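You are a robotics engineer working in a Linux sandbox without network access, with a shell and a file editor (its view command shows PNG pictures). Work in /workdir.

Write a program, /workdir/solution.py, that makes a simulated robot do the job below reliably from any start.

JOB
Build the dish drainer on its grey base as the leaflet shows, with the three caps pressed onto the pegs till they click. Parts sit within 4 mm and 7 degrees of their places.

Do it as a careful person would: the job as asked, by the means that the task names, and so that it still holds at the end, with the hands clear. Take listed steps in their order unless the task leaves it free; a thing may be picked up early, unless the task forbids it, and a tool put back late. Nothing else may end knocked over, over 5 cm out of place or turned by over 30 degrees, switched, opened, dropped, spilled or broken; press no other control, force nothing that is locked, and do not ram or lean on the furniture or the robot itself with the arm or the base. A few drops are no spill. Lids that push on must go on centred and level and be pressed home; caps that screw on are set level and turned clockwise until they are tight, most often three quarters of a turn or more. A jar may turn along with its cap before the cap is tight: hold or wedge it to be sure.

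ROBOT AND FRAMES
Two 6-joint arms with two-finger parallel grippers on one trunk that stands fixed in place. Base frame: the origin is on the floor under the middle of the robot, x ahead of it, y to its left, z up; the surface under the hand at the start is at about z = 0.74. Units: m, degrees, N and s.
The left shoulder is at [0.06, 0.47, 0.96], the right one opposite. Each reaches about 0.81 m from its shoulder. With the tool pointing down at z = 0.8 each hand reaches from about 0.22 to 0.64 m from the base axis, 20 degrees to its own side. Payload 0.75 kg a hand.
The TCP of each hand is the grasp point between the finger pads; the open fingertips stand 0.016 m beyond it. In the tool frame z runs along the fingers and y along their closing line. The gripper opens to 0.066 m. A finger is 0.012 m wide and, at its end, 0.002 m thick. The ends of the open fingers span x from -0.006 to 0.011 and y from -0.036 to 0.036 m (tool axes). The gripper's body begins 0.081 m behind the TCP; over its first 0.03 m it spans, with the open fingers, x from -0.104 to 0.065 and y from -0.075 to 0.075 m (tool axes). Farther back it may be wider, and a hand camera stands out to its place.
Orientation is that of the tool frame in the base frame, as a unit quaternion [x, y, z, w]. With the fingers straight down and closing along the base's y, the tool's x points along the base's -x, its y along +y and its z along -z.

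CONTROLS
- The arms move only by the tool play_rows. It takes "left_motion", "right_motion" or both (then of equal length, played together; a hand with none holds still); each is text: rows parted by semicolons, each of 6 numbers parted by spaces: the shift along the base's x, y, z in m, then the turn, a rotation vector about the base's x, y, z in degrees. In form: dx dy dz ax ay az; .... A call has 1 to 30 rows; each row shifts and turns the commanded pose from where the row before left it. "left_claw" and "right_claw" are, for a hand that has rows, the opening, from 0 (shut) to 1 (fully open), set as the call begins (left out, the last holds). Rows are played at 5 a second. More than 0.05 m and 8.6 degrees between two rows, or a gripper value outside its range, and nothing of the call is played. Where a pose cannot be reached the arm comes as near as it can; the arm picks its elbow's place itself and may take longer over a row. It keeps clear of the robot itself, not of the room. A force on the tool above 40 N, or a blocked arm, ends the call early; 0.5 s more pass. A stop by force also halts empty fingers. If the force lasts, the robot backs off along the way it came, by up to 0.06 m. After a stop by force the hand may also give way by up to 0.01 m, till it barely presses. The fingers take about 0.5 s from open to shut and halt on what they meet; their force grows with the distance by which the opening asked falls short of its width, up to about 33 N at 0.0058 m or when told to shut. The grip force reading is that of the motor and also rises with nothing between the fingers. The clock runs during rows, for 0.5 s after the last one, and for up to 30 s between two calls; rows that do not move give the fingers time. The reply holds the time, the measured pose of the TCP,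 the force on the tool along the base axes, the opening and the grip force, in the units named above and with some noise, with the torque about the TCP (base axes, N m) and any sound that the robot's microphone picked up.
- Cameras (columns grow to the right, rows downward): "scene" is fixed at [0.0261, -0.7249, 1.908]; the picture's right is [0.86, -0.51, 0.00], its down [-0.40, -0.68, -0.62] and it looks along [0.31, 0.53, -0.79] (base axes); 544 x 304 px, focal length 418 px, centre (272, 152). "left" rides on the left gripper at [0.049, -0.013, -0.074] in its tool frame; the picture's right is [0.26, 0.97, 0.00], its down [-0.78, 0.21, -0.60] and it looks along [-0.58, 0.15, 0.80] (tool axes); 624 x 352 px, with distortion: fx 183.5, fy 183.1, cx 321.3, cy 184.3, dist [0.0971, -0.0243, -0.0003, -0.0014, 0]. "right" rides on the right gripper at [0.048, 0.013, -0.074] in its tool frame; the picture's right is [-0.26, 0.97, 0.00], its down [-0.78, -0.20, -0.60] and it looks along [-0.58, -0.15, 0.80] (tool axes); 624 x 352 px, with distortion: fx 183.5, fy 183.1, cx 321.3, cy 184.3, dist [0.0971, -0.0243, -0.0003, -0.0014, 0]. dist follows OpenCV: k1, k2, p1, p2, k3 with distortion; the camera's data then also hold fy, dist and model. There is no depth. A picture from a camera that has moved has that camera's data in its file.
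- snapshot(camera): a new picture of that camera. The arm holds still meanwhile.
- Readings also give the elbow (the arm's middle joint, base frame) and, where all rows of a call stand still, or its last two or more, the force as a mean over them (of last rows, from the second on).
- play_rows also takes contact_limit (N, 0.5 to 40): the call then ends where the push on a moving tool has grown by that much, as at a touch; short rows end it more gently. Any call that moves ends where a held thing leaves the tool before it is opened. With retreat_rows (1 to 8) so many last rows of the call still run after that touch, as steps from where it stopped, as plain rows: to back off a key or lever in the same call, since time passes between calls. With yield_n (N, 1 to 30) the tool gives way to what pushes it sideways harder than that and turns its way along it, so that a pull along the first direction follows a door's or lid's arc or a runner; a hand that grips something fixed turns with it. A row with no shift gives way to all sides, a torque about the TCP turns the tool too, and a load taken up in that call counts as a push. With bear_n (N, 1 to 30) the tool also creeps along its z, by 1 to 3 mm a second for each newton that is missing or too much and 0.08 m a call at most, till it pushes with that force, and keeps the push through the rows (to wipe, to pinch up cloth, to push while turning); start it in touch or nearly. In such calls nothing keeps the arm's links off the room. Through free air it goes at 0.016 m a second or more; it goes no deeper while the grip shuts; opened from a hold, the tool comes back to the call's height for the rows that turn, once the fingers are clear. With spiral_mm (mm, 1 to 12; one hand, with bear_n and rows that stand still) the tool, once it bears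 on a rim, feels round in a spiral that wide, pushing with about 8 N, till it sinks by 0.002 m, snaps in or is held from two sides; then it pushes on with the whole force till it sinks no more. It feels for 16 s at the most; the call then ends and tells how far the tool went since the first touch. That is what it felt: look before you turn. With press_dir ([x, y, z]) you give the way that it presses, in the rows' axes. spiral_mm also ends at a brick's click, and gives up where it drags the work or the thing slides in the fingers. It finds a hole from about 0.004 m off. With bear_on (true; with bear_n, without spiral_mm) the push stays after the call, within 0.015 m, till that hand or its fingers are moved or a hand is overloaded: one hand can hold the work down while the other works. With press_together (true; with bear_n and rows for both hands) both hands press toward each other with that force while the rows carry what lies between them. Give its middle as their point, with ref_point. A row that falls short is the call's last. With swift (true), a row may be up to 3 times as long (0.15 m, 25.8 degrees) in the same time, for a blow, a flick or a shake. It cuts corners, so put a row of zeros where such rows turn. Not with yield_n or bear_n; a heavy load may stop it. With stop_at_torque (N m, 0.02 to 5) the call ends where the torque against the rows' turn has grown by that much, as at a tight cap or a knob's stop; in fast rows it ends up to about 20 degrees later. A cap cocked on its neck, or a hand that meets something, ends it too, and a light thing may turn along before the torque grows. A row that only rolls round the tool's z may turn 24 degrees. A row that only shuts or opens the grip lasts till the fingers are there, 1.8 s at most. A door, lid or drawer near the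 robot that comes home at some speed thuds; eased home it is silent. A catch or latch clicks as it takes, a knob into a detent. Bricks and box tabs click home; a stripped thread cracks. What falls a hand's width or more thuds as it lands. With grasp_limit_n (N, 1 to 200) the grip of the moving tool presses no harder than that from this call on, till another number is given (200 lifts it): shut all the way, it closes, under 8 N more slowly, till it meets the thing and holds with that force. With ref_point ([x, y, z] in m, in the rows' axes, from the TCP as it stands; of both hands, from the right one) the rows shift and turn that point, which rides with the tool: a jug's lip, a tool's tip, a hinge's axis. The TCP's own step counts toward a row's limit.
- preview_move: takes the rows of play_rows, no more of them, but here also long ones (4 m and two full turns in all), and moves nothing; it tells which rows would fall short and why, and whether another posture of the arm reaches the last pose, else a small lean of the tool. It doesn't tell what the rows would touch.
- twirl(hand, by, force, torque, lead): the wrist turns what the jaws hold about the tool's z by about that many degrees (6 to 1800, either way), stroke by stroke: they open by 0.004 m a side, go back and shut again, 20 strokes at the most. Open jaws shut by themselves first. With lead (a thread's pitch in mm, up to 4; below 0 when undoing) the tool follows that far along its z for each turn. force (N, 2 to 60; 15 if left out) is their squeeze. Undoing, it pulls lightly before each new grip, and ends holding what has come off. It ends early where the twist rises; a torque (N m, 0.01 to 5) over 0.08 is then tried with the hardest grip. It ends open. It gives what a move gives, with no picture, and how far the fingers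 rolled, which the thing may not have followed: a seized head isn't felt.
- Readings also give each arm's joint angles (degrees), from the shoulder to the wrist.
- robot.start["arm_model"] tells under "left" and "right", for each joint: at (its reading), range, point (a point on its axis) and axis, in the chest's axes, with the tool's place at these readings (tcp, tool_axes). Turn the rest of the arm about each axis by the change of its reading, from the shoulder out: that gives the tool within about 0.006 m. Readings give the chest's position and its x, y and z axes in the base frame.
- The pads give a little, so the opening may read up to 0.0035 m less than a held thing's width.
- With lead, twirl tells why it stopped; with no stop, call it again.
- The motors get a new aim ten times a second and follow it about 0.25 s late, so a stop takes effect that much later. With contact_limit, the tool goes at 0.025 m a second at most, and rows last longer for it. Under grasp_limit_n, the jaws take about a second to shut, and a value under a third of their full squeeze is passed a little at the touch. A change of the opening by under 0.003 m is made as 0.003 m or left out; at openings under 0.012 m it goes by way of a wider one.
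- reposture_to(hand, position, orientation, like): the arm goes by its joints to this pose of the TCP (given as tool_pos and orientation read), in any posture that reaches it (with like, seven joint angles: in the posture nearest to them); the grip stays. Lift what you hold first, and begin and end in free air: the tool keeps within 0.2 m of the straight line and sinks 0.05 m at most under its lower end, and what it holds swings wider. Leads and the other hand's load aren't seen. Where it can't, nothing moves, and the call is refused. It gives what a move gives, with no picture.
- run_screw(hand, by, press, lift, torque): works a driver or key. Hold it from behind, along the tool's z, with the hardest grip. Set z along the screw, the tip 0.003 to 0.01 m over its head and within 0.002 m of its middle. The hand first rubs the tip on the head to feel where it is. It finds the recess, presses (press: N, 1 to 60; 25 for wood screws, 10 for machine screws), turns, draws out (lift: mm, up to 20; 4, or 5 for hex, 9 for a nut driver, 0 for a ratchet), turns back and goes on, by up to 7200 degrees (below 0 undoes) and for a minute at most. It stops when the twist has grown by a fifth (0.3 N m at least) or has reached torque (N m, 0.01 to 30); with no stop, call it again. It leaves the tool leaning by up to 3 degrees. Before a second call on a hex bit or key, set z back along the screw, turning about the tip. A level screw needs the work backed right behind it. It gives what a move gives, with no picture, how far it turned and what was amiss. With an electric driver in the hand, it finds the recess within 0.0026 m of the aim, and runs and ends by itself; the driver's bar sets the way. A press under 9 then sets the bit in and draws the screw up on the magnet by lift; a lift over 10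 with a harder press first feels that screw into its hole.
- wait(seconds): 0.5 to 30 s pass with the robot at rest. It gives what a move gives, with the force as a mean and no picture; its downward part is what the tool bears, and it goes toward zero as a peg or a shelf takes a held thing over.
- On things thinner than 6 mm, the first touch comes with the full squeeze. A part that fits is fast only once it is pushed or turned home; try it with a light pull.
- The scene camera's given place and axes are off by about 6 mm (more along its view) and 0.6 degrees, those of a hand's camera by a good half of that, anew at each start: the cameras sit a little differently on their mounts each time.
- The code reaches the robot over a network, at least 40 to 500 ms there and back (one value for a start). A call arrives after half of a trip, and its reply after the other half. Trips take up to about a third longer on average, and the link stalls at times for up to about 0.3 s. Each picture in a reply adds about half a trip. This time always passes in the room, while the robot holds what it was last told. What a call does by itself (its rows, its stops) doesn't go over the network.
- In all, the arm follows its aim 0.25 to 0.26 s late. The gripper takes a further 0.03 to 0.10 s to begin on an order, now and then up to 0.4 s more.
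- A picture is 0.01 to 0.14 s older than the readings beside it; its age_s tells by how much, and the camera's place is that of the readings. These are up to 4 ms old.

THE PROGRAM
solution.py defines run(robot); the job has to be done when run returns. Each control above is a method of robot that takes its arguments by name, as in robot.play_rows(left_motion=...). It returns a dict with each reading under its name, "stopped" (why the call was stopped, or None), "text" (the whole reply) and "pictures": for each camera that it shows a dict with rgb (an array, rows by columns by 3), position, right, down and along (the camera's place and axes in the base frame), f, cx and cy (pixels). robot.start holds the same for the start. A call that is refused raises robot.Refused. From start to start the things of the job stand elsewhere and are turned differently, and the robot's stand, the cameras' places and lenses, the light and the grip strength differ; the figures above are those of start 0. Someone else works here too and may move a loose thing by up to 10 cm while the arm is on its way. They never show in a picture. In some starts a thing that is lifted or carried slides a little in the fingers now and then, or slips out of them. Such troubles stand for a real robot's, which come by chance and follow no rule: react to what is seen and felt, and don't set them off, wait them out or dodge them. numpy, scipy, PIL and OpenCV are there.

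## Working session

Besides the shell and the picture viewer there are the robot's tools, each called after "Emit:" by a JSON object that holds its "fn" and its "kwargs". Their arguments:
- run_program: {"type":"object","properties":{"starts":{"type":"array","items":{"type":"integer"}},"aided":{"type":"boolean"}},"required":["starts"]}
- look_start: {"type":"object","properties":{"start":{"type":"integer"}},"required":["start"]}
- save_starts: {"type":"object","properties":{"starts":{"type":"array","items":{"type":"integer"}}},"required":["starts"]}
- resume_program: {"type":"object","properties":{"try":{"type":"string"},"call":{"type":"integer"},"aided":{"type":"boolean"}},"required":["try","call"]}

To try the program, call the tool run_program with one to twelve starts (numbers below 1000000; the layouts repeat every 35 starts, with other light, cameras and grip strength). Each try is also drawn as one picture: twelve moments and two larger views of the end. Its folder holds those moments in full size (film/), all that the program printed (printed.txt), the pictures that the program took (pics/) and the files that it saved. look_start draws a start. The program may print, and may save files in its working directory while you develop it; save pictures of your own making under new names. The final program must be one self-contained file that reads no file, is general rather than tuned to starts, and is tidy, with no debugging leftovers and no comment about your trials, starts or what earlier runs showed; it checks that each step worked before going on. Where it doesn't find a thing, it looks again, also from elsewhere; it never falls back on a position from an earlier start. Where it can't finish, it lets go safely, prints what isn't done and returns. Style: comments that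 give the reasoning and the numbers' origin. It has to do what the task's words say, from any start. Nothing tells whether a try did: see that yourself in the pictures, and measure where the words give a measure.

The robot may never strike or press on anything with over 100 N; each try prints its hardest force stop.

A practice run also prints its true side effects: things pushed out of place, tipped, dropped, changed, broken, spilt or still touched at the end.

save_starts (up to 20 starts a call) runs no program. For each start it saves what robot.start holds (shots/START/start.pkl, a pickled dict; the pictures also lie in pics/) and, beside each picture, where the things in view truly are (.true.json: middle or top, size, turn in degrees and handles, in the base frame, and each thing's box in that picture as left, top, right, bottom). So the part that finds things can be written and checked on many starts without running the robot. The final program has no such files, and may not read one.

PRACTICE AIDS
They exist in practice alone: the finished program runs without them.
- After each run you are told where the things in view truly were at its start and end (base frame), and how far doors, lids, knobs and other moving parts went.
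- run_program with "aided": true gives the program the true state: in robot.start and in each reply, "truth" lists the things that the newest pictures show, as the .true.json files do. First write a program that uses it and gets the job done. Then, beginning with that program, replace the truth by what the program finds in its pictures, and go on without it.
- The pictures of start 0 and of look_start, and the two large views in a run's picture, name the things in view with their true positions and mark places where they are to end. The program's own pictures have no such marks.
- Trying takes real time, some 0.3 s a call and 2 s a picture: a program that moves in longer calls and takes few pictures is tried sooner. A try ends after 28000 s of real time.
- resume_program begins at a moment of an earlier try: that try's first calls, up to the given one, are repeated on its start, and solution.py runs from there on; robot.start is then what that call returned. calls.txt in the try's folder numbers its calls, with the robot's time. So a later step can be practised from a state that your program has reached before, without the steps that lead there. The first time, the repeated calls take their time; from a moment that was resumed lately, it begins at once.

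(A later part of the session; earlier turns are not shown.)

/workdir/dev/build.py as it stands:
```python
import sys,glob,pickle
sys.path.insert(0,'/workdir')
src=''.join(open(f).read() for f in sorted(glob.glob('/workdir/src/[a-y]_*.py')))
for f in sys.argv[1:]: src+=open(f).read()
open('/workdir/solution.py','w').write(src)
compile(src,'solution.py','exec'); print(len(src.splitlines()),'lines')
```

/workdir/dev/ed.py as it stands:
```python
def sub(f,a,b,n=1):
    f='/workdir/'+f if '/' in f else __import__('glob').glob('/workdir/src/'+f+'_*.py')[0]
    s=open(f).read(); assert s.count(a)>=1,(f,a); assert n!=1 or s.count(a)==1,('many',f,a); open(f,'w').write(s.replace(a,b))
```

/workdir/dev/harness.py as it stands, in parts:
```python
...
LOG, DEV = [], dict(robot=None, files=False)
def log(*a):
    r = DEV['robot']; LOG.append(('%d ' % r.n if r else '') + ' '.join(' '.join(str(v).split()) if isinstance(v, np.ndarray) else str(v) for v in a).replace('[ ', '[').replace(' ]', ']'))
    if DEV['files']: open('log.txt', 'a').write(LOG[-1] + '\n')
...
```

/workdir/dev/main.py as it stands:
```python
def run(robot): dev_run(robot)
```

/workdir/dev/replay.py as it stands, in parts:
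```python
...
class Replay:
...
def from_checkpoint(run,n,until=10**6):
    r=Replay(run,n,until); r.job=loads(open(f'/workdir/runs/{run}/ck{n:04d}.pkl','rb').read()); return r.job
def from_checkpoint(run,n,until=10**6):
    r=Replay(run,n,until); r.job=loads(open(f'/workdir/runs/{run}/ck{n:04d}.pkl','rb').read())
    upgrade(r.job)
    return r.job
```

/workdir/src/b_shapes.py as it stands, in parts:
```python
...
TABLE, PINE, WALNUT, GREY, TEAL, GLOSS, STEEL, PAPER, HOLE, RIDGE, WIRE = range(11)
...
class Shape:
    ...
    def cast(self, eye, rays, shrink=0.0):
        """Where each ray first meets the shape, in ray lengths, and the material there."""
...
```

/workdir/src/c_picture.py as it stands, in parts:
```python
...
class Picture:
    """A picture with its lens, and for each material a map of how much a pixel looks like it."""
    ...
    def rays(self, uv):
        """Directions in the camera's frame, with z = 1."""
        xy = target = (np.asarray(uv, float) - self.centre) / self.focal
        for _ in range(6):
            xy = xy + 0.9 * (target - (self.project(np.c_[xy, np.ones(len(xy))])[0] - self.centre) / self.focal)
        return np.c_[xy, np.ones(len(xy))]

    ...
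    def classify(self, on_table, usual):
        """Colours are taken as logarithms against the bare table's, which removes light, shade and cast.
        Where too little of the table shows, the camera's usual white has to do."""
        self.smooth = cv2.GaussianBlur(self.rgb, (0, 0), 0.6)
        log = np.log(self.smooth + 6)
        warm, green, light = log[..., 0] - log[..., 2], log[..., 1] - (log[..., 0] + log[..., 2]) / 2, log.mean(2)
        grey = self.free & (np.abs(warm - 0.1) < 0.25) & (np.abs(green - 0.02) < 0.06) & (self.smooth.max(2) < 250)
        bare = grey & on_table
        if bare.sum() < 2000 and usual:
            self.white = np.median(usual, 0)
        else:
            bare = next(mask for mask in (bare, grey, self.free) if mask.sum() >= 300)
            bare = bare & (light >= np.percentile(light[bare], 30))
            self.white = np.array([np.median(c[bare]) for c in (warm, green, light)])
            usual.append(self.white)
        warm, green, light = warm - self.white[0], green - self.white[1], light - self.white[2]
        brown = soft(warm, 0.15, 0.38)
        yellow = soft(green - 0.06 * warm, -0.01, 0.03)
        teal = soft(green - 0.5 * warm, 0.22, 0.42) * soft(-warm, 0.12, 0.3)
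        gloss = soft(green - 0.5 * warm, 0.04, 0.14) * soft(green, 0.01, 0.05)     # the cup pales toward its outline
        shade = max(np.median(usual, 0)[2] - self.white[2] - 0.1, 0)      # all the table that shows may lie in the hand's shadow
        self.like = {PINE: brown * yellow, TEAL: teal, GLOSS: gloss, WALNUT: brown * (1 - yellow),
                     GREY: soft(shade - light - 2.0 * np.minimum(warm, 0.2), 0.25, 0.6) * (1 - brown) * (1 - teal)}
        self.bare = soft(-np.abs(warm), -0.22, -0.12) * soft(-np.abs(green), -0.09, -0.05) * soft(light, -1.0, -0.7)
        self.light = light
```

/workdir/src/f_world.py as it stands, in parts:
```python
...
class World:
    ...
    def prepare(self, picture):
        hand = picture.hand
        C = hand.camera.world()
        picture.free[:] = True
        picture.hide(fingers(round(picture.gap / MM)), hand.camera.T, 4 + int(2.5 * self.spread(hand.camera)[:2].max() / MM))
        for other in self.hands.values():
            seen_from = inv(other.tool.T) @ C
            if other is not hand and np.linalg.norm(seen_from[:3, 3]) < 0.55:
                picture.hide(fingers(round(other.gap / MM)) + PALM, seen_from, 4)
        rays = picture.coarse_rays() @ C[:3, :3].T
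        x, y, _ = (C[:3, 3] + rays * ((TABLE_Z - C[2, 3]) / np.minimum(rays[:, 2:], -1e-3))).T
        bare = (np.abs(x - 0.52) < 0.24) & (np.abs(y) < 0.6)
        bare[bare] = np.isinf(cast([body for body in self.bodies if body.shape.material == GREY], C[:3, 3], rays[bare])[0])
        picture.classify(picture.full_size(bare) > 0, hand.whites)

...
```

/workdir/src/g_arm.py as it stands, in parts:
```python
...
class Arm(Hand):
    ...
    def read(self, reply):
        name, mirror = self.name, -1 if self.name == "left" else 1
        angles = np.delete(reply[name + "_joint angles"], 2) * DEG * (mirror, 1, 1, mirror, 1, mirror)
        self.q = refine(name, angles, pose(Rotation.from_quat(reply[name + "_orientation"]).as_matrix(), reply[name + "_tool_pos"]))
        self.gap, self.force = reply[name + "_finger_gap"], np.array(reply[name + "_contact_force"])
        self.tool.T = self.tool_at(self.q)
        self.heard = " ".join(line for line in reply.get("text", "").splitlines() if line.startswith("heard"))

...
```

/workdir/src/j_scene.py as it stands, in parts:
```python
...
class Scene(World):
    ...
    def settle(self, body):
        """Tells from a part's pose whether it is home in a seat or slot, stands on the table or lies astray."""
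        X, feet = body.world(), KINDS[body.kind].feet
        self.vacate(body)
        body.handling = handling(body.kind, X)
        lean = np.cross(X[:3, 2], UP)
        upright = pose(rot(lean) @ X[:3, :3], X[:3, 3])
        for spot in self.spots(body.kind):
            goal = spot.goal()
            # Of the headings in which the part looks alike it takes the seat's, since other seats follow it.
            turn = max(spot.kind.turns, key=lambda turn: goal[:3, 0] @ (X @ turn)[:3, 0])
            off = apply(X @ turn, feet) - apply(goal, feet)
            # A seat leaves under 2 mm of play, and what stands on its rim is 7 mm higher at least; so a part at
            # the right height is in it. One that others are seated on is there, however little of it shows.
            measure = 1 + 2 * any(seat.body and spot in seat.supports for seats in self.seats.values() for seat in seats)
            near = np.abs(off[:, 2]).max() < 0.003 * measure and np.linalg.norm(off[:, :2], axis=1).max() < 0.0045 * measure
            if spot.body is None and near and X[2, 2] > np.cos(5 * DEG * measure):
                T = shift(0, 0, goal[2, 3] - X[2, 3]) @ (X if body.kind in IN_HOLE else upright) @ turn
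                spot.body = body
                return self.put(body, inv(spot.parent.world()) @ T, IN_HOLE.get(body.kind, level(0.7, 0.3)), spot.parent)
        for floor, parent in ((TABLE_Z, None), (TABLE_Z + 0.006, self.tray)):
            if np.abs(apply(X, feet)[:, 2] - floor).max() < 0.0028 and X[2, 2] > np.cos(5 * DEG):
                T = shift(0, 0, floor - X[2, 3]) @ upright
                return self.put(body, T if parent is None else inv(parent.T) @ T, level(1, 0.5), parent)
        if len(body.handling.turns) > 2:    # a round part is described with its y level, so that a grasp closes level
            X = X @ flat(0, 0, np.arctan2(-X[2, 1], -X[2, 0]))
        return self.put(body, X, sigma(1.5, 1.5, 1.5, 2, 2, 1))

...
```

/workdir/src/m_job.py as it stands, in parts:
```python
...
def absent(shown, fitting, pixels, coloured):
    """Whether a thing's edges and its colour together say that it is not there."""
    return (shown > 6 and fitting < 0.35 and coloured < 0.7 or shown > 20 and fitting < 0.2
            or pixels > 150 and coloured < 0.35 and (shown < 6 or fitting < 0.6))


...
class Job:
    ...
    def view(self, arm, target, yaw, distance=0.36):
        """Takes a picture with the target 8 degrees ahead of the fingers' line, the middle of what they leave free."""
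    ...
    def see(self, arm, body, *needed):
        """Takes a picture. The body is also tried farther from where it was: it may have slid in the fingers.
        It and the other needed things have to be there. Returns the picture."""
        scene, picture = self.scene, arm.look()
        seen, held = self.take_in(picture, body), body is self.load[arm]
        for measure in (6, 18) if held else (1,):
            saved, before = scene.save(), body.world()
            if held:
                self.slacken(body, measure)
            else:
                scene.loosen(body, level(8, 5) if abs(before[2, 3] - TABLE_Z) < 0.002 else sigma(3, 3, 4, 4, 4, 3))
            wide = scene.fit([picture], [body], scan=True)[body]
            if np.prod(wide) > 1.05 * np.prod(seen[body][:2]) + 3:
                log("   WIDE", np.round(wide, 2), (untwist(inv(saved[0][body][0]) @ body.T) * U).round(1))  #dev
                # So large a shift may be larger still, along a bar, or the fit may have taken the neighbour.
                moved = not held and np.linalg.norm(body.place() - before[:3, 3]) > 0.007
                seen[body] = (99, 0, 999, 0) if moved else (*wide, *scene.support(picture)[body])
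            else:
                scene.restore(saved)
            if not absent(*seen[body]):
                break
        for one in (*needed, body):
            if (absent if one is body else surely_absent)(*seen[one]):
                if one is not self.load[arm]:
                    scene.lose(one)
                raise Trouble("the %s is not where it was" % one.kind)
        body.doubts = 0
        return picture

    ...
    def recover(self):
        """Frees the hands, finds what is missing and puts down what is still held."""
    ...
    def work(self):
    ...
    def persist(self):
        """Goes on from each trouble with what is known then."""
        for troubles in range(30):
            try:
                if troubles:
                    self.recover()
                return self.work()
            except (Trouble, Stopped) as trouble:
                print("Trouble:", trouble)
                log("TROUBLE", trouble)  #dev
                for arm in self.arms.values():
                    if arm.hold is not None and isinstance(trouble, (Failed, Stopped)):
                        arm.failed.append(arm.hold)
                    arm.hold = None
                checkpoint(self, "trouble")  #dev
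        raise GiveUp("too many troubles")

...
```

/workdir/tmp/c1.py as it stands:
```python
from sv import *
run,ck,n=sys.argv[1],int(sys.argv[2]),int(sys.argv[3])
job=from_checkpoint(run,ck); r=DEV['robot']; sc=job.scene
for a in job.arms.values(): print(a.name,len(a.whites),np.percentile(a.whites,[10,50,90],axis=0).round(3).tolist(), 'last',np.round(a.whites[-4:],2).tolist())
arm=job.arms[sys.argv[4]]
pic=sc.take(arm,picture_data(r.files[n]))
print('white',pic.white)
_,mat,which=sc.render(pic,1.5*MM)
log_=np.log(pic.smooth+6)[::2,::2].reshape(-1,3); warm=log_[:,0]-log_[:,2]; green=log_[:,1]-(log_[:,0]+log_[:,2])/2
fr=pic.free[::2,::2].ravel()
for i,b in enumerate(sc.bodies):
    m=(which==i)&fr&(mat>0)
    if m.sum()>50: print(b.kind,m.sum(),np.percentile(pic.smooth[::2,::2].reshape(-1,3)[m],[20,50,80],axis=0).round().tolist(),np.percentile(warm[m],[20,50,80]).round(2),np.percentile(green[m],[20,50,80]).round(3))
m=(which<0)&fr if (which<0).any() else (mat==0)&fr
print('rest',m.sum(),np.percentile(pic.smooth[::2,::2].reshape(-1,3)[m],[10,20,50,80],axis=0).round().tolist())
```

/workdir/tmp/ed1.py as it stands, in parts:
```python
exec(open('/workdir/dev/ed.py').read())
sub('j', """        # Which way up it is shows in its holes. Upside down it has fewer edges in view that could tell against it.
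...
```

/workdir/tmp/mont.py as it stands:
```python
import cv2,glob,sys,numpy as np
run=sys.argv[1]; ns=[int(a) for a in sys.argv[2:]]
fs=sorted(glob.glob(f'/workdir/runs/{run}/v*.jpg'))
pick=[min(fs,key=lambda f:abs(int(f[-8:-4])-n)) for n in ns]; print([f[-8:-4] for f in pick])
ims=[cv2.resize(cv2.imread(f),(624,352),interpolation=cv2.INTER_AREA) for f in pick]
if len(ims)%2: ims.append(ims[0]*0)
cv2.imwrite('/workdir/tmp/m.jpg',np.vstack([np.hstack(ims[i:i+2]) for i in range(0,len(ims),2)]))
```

```bash
cd /workdir/runs; grep -h -o "hardest at [0-9]* N" */log.txt | sort | uniq -c; for f in 03[2-9]*/log.txt 04*/log.txt; do grep -H "TROUBLE stopped.*force" $f | cut -c1-75; done; n=$(grep -n "TROUBLE the hoop rail does not" 041_start120/log.txt | head -1 | cut -d: -f1);  sed -n "1,$((n+30))p" 041_start120/log.txt | tail -75 | grep -v "see \[" | cut -c1-140 | tail -42
```

```text
    917 hardest at 40 N
    173 hardest at 43 N
    126 hardest at 44 N
   1039 hardest at 49 N
     65 hardest at 54 N
032_start40/log.txt:183 TROUBLE stopped in row 1 (right hand): the force on
032_start40/log.txt:410 TROUBLE stopped in row 1 (left hand): the force on 
032_start40/log.txt:422 TROUBLE stopped in row 1 (left hand): the force on 
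032_start40/log.txt:434 TROUBLE stopped in row 1 (left hand): the force on 
032_start40/log.txt:822 TROUBLE stopped in row 1 (left hand): the force on 
032_start40/log.txt:838 TROUBLE stopped in row 1 (left hand): the force on 
032_start42/log.txt:122 TROUBLE stopped in row 2 (right hand): the force on
037_start97/log.txt:309 TROUBLE stopped in row 1 (left hand): the force on 
037_start97/log.txt:426 TROUBLE stopped in row 1 (left hand): the force on 
039_start12/log.txt:171 TROUBLE stopped in row 1 (right hand): the force on
041_start119/log.txt:732 TROUBLE stopped in row 1 (right hand): the force o
041_start121/log.txt:753 TROUBLE stopped in row 1 (right hand): the force o
142   plunge [-0.3 0.8 10.7] 0.9 1 [0.8 0.2 6.6] F [0.8 1. 3.7] sd [0.5 0.2] 
143   plunge [-0.3 0.8 10.7] 0.9 1 [1.6 1. 0.1] F [2.8 1. 2.8] sd [0.5 0.2] 
144   down [1. 1.1 -0.1] F [-2. 4. 2.6]
145   home [0.1 0.9 0.8] 1.3
149   END [-0.9 0.8 0.2 0. 0.3 -0.1]
149 CK hoop rail t None
149 route hoop rail 0.5
149 PICK left hoop rail [0.517 0.342 0.74] reach 0.474 lean 0 q456 -0 51 -18
158   shut 0.0218 [0. 0.4 0.2 0.1 -0.2 -0.1]
160 PLACE left hoop rail [0.452 0.138 0.757] reach 0.515 lean 0 q456 0 60 44
171   plunge [0.4 -0.4 19.5] 0.6 1 [0.7 -0.6 19.4] F [-6. 2.4 16.6] sd [0.5 0.6] 
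182   plunge [1. -0.4 19.2] 1.1 1 [1.3 -0.8 19.] F [1.1 -1.5 14.8] sd [0.7 0.7] 
196   plunge [-0.7 -0.7 19.2] 1.1 2 [-0.3 -0.9 19.] F [-1.7 0.5 17.2] sd [0.8 0.8] 
210   plunge [0.1 -0.9 18.4] 0.8 2 [1.1 -1.7 18.2] F [-9.4 6.7 14.8] sd [1. 0.9] 
227   plunge [-0.3 0.9 21.7] 0.1 3 [-0.1 0.4 17.2] F [-1.2 -1.2 11.6] sd [1. 0.9] 
244   plunge [-0.5 -0.1 17.4] 1.3 3 [0.7 -1.5 17.2] F [-14.1 12. 12.3] sd [1. 1.] 
258   plunge [2.3 0.1 21.2] 1.2 2 [2.5 -0.2 20.7] F [-11.3 7.5 18.6] sd [1.1 1.1] 
275   plunge [-1.3 -0.4 20.2] 1.2 3 [-0.6 -0.7 15.1] F [-0.5 0.9 16.3] sd [1.2 1.1] 
286   plunge [0.7 -2.6 21.6] 1.0 1 [1.6 -3.6 21.5] F [-13.3 11. 23.1] sd [1.3 1.2] 
288 TROUBLE the hoop rail does not go in
288 CK trouble t 429.4
289 PLACE left hoop rail [0.375 0.134 0.757] reach 0.461 lean 0 q456 0 52 37
299   plunge [0.4 -0.2 16.1] 0.6 1 [0.5 -0.3 14.8] F [-0.7 1.3 9.8] sd [1.4 0.8] 
313   plunge [-0.3 0.6 17.4] 1.4 2 [-0.1 0. 14.4] F [-0.8 3.4 11.2] sd [1.2 0.8] 
321   plunge [-0.2 0.3 17.4] 0.4 0 [1.3 -1.1 14.6] F [-8.6 8.4 9.3] sd [1.3 0.9] 
332   plunge [0.8 -0.1 17.6] 0.3 1 [1.3 -0.6 14.6] F [1.5 -1.5 10.2] sd [1.4 0.8] 
343   plunge [0.3 0.8 21.3] 0.6 1 [0.9 -0.1 17.2] F [-0.3 -1.5 16.2] sd [1.5 0.8] 
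360   plunge [-0.8 -1.9 18.6] 0.8 3 [0.1 -2.5 18.1] F [0. -2.3 16.4] sd [1.6 0.8] 
363    WIDE [52.05 0.36] [1.4 -0. -3.4 0.1 -3.5 0.2]
365    WIDE [49.96 0.79] [-1.5 0.2 -9.8 -0.1 1.4 -0.1]
377   plunge [0. 0.7 17.1] 1.8 3 [0.8 -0.5 11.3] F [-6.4 6.4 1.1] sd [1.5 0.6] 
378   plunge [0. 0.7 17.1] 1.8 3 [0.5 -0.3 6.2] F [1.2 -2.4 4.1] sd [1.5 0.6] 
379   down [0.5 0.2 1.2] F [3.7 -1. 6.4]
380   down [0.5 0.1 1.1] F [0.2 0.4 10.1]
381   down [0.6 -0.3 1.1] F [-0.8 -0.8 10.9]
```

```bash
cd /workdir/runs; awk '$1>=150 && $1<=200' 041_start120/log.txt | cut -c1-200; cd ../tmp; python3 mont.py 041_start120 157 160 164 166
```

```text
151    see [-0.3 0.2 -0.2] hoop rail [0. -0. 0. -0. -0. -0.] 35/0.99 c0.99 T(8 -4 -0 y-0.5 t0) tray T(7 -4 0 y-0.2 t0)
153    see [-0.1 -0. 0.] hoop rail [0. -0. 0. -0. -0. -0.] 52/0.97 c1.00 T(8 -4 -0 y-0.5 t0) tray T(7 -4 0 y-0.2 t0)
156    see [-0.1 -0.1 -0.] hoop rail [-0. -0. 0. -0. -0. -0.] 53/0.85 c0.99 T(8 -4 -0 y-0.5 t0) tray T(7 -4 0 y-0.3 t0)
158   shut 0.0218 [0. 0.4 0.2 0.1 -0.2 -0.1]
160    see [0.1 0.2 -0.2] hoop rail [-0.2 -0. -0. -0. -0.1 -0.3] 53/0.44 c0.87 T(8 -3 20 y-0.2 t0) tray T(7 -4 0 y-0.3 t0)
160 PLACE left hoop rail [0.452 0.138 0.757] reach 0.515 lean 0 q456 0 60 44
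163    see [-0.2 0. 0.1] hoop rail [0. 0. 0. 0. 0. -0.] 50/0.40 c0.85 T(7 -4 20 y-0.3 t0) tray T(7 -4 0 y-0.2 t0)
165    see [0.1 -0. 0.1] hoop rail [-0. -0. 0. 0. 0. -0.] 51/0.37 c0.87 T(7 -4 20 y0.0 t0) tray T(7 -4 0 y-0.2 t0)
171   plunge [0.4 -0.4 19.5] 0.6 1 [0.7 -0.6 19.4] F [-6. 2.4 16.6] sd [0.5 0.6] 
174    see [-0. -0.1 0.2] hoop rail [-0. -0.1 0. -0. 0.2 0.2] 49/0.45 c0.86 T(7 -4 20 y0.2 t0) tray T(7 -4 0 y-0.2 t0)
176    see [0. -0.1 0.2] hoop rail [-0. -0. 0. -0. -0. 0.] 50/0.43 c0.87 T(7 -4 20 y-0.3 t0) tray T(7 -4 0 y-0.2 t0)
182   plunge [1. -0.4 19.2] 1.1 1 [1.3 -0.8 19.] F [1.1 -1.5 14.8] sd [0.7 0.7] 
185    see [-0.1 0. 0.] hoop rail [0.1 -0.1 0. -0. -0. -0.] 49/0.38 c0.87 T(7 -4 20 y-0.1 t0) tray T(7 -4 0 y-0.2 t0)
187    see [0.1 0.1 -0.] hoop rail [-0. -0. 0. -0. 0. 0.] 50/0.41 c0.88 T(7 -4 20 y-0.2 t0) tray T(7 -4 0 y-0.1 t0)
196   plunge [-0.7 -0.7 19.2] 1.1 2 [-0.3 -0.9 19.] F [-1.7 0.5 17.2] sd [0.8 0.8] 
199    see [-0. -0. 0.1] hoop rail [-0.1 -0. 0. -0. -0. -0.1] 50/0.43 c0.87 T(7 -4 19 y0.2 t-0) tray T(8 -3 0 y-0.1 t0)
['0156', '0160', '0163', '0165']
```

View /workdir/tmp/m.jpg

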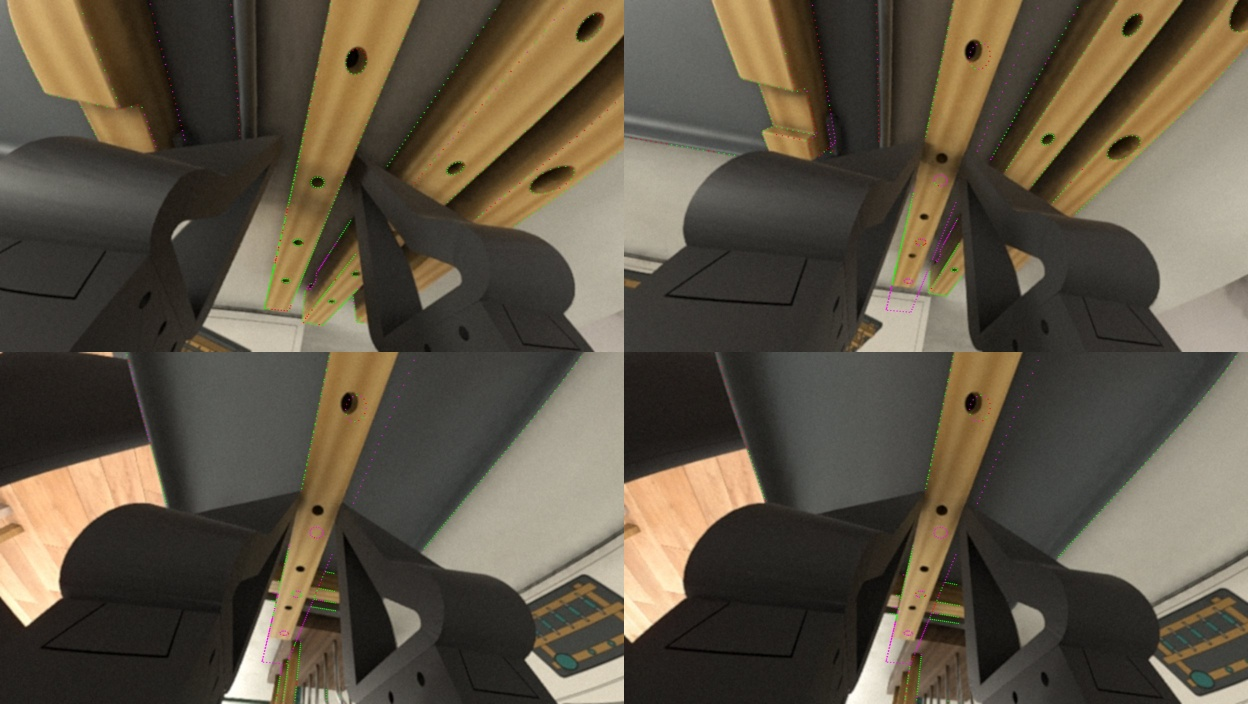

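```bash
cd /workdir; export OMP_NUM_THREADS=1; python3 - <<'EOF'
exec(open('/workdir/dev/ed.py').read())
sub('f', """        bare[bare] = np.isinf(cast([body for body in self.bodies if body.shape.material == GREY], C[:3, 3], rays[bare])[0])
""", """        bare[bare] = np.isinf(cast(self.bodies, C[:3, 3], rays[bare])[0])
""")
sub('m', """        for measure in (6, 18) if held else (1,):
""", """        for measure in (6, 18, 30) if held else (1,):
""")
sub('m', """            if not absent(*seen[body]):
                break
        for one in""", """            if not absent(*seen[body]) and (seen[body][0] < 15 or seen[body][1] > 0.55):
                break
        for one in""")
sub('m', """        for troubles in range(30):
            try:
                if troubles:
                    self.recover()
                return self.work()
            except (Trouble, Stopped) as trouble:
                print("Trouble:", trouble)
                log("TROUBLE", trouble)  #dev
                for arm in self.arms.values():
                    if arm.hold is not None and isinstance(trouble, (Failed, Stopped)):
""", """        troubles = []
        while len(troubles) < 30:
            try:
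                if troubles:
                    self.recover()
                return self.work()
            except (Trouble, Stopped) as trouble:
                print("Trouble:", trouble)
                log("TROUBLE", trouble)  #dev
                again = troubles[-1:] == [str(trouble)]
                troubles.append(str(trouble))
                for arm in self.arms.values():
                    if arm.hold is not None and (again or isinstance(trouble, (Failed, Stopped))):
""")
sub('j', """            near = np.abs(off[:, 2]).max() < 0.003 * measure and np.linalg""", """            near = -0.01 < off[:, 2].min() and off[:, 2].max() < 0.0035 * measure and np.linalg""")
sub('j', """so a part at
            # the right height is in it.""", """so a part that
            # is no higher than its seat is in it.""")
EOF
cd tmp; python3 c1.py 041_start116 212 212 left | grep "^white"; cat > r1.py <<'EOF'
from sv import *
run,ck,until=sys.argv[1],int(sys.argv[2]),int(sys.argv[3])
job=from_checkpoint(run,ck,until)
t=time.time()
try: job.work()
except Replay.End: pass
except Exception as e: print(repr(e))
for l in LOG: print(l[:190])
print(time.time()-t)
EOF
python3 r1.py 041_start120 149 166; python3 r1.py 041_start116 193 212 | tail -4
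```

```text
white [-0.013  0.011  5.339]
149 CK hoop rail t None
149 route hoop rail 0.5
149 PICK left hoop rail [0.517 0.342 0.74] reach 0.474 lean 0 q456 -0 51 -18
151    see [-0.3 0.2 -0.2] hoop rail [0. -0. 0. -0. -0. -0.] 35/0.99 c0.99 T(8 -4 -0 y-0.5 t0) tray T(7 -4 0 y-0.2 t0)
153    see [-0.1 -0. 0.] hoop rail [0. -0. 0. -0. -0. -0.] 52/0.97 c1.00 T(8 -4 -0 y-0.5 t0) tray T(7 -4 0 y-0.2 t0)
156    see [-0.1 -0.1 -0.] hoop rail [-0. -0. 0. -0. -0. -0.] 53/0.84 c0.99 T(8 -4 -0 y-0.5 t0) tray T(7 -4 0 y-0.3 t0)
158   shut 0.0218 [0. 0.4 0.2 0.1 -0.2 -0.1]
160    see [0.1 0.2 -0.2] hoop rail [-0.1 -0. -0. -0. -0.1 -0.3] 53/0.44 c0.87 T(8 -3 20 y-0.2 t0) tray T(7 -4 0 y-0.3 t0)
160    WIDE [52.32 0.99] [-1. -0. -19.6 -0.1 0. -0.]
160 PLACE left hoop rail [0.452 0.138 0.757] reach 0.517 lean 0 q456 0 63 44
163    see [-0.2 0. 0.1] hoop rail [0. 0. -0. 0. 0. -0.] 48/0.81 c0.98 T(7 -3 0 y-0.3 t0) tray T(7 -4 0 y-0.2 t0)
165    see [0.1 0. 0.1] hoop rail [0. -0. 0. -0. -0. -0.] 43/0.84 c0.99 T(7 -3 0 y0.0 t0) tray T(7 -4 0 y-0.2 t0)
3.723860740661621
208    see [-0. 0. 0.] peg rail [-0.4 0.3 0.2 0.4 0.2 -0.] 44/0.89 c0.97 T(11 -6 -0 y-0.8 t0) tray T(8 -5 0 y-0.7 t0)
208 PLACE left peg rail [0.39 -0.057 0.757] reach 0.582 lean 15 q456 14 68 115
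212    see [0.1 -0.1 -0.3] peg rail [0.2 0.1 -0.1 0.1 -0.5 -0.2] 43/0.93 c0.96 T(8 -5 -1 y-0.2 t-0) tray T(8 -5 0 y-0.6 t0) ODD holder 10/0.00 c8404/0.00
2.7838704586029053
```

```bash
cd /workdir/tmp; export OMP_NUM_THREADS=1; cat > c2.py <<'EOF'
from sv import *
for run,ck,until in (('041_start116',37,212),('041_start120',149,330),('040_start110',None,None)):
    if ck is None:
        cks=sorted(int(f[-8:-4]) for f in glob.glob(f'/workdir/runs/{run}/ck*.pkl')); ck,until=cks[7],cks[13]
    rows=[]
    old=Picture.classify
    def cl(self,on_table,usual):
        n=len(usual); old(self,on_table,usual)
        lg=np.log(self.smooth+6); w,g=lg[...,0]-lg[...,2],lg[...,1]-(lg[...,0]+lg[...,2])/2
        f=cv2.erode((~self.free).astype(np.uint8),np.ones((15,15)))>0
        m=self.smooth[f].mean(0); lm=np.log(m+6)
        rows.append((self.hand.name=='left',len(usual)>n,*self.white,lm[0]-lm[2],lm[1]-(lm[0]+lm[2])/2,np.median(w[f]),np.median(g[f])))
    Picture.classify=cl
    job=from_checkpoint(run,ck,until)
    try: job.work()
    except Replay.End: pass
    except Exception as e: print(repr(e))
    Picture.classify=old
    R=np.array(rows,float)
    for h in (0,1):
        r=R[(R[:,0]==h)&(R[:,1]==1)]
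        if len(r)>5: print(run,h,len(r),'of',(R[:,0]==h).sum(),'sd white',r[:,2:4].std(0).round(3),'sd white-finger',(r[:,2:4]-r[:,5:7]).std(0).round(3),(r[:,2:4]-r[:,7:9]).std(0).round(3),'mean diff',(r[:,2:4]-r[:,7:9]).mean(0).round(3))
    if run=='041_start116': print(R[-8:].round(3))
EOF
python3 c2.py
```

```text
041_start116 1 34 of 41 sd white [0.057 0.023] sd white-finger [0.021 0.005] [0.027 0.005] mean diff [0.048 0.015]
[[ 1.     1.    -0.007  0.01   5.273 -0.033 -0.003 -0.045 -0.003]
 [ 1.     1.    -0.01   0.01   5.202 -0.035 -0.002 -0.046 -0.003]
 [ 1.     1.    -0.009  0.011  5.39  -0.017  0.002 -0.035 -0.002]
 [ 1.     1.    -0.135  0.056  5.196 -0.168  0.037 -0.186  0.04 ]
 [ 1.     1.    -0.102  0.055  5.378 -0.167  0.041 -0.178  0.042]
 [ 1.     1.    -0.13   0.056  5.246 -0.157  0.04  -0.168  0.043]
 [ 1.     1.    -0.143  0.053  5.439 -0.174  0.037 -0.186  0.037]
 [ 1.     0.    -0.013  0.011  5.34  -0.14   0.043 -0.198  0.053]]
041_start120 1 30 of 30 sd white [0.021 0.001] sd white-finger [0.033 0.001] [0.032 0.001] mean diff [-0.015  0.018]
Trouble('the hoop has slipped out')
040_start110 0 26 of 26 sd white [0.008 0.003] sd white-finger [0.023 0.006] [0.019 0.005] mean diff [-0.014  0.013]
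```

```bash
cd /workdir; export OMP_NUM_THREADS=1; python3 - <<'EOF'
exec(open('/workdir/dev/ed.py').read())
sub('c', """        Where too little of the table shows, the camera's usual white has to do.\"\"\"""", """        The camera's balance changes with what it sees; where too little of the table shows, the fingers tell it.\"\"\"""")
sub('c', """        bare = grey & on_table
        if bare.sum() < 2000 and usual:
            self.white = np.median(usual, 0)
""", """        bare, own = grey & on_table, cv2.erode((~self.free).view(np.uint8), np.ones((15, 15))) > 0
        tint = np.array([np.median(warm[own]), np.median(green[own]), 0])
        if bare.sum() < 2000 and usual:
            self.white = tint + np.median(usual, 0)
""")
sub('c', """            usual.append(self.white)""", """            usual.append(self.white - tint)""")
EOF
grep -n "\.white\b\|whites" src/*.py | cut -c1-140; cd tmp;  cat > r2.py <<'EOF'
from sv import *
run,ck,until=sys.argv[1],int(sys.argv[2]),int(sys.argv[3])
job=from_checkpoint(run,ck,until)
for a in job.arms.values(): a.whites=[np.array([0.04,0.014,5.3])]
try: job.work()
except Replay.End: pass
for l in LOG: print(l[:190])
EOF
python3 r2.py 041_start116 193 212 | tail -3; cd ..; python3 dev/build.py dev/harness.py dev/main.py
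```

```text
src/c_picture.py:84:            self.white = tint + np.median(usual, 0)
src/c_picture.py:88:            self.white = np.array([np.median(c[bare]) for c in (warm, green, light)])
src/c_picture.py:89:            usual.append(self.white - tint)
src/c_picture.py:90:        warm, green, light = warm - self.white[0], green - self.white[1], light - self.white[2]
src/c_picture.py:95:        shade = max(np.median(usual, 0)[2] - self.white[2] - 0.1, 0)      # all the table that shows may lie in the hand
src/f_world.py:43:        self.last_seen, self.whites = read, []
src/f_world.py:156:        picture.classify(picture.full_size(bare) > 0, hand.whites)
208    see [-0. 0. 0.] peg rail [-0.4 0.3 0.2 0.4 0.2 -0.] 44/0.89 c0.97 T(11 -6 -0 y-0.8 t0) tray T(8 -5 0 y-0.7 t0)
208 PLACE left peg rail [0.39 -0.057 0.757] reach 0.582 lean 15 q456 14 68 115
212    see [0.1 0.2 -0.] peg rail [0.2 0.1 -0.1 0.1 -0.5 -0.2] 43/0.96 c0.97 T(8 -5 -1 y-0.3 t-0) tray T(8 -5 0 y-0.6 t0)
2910 lines
```

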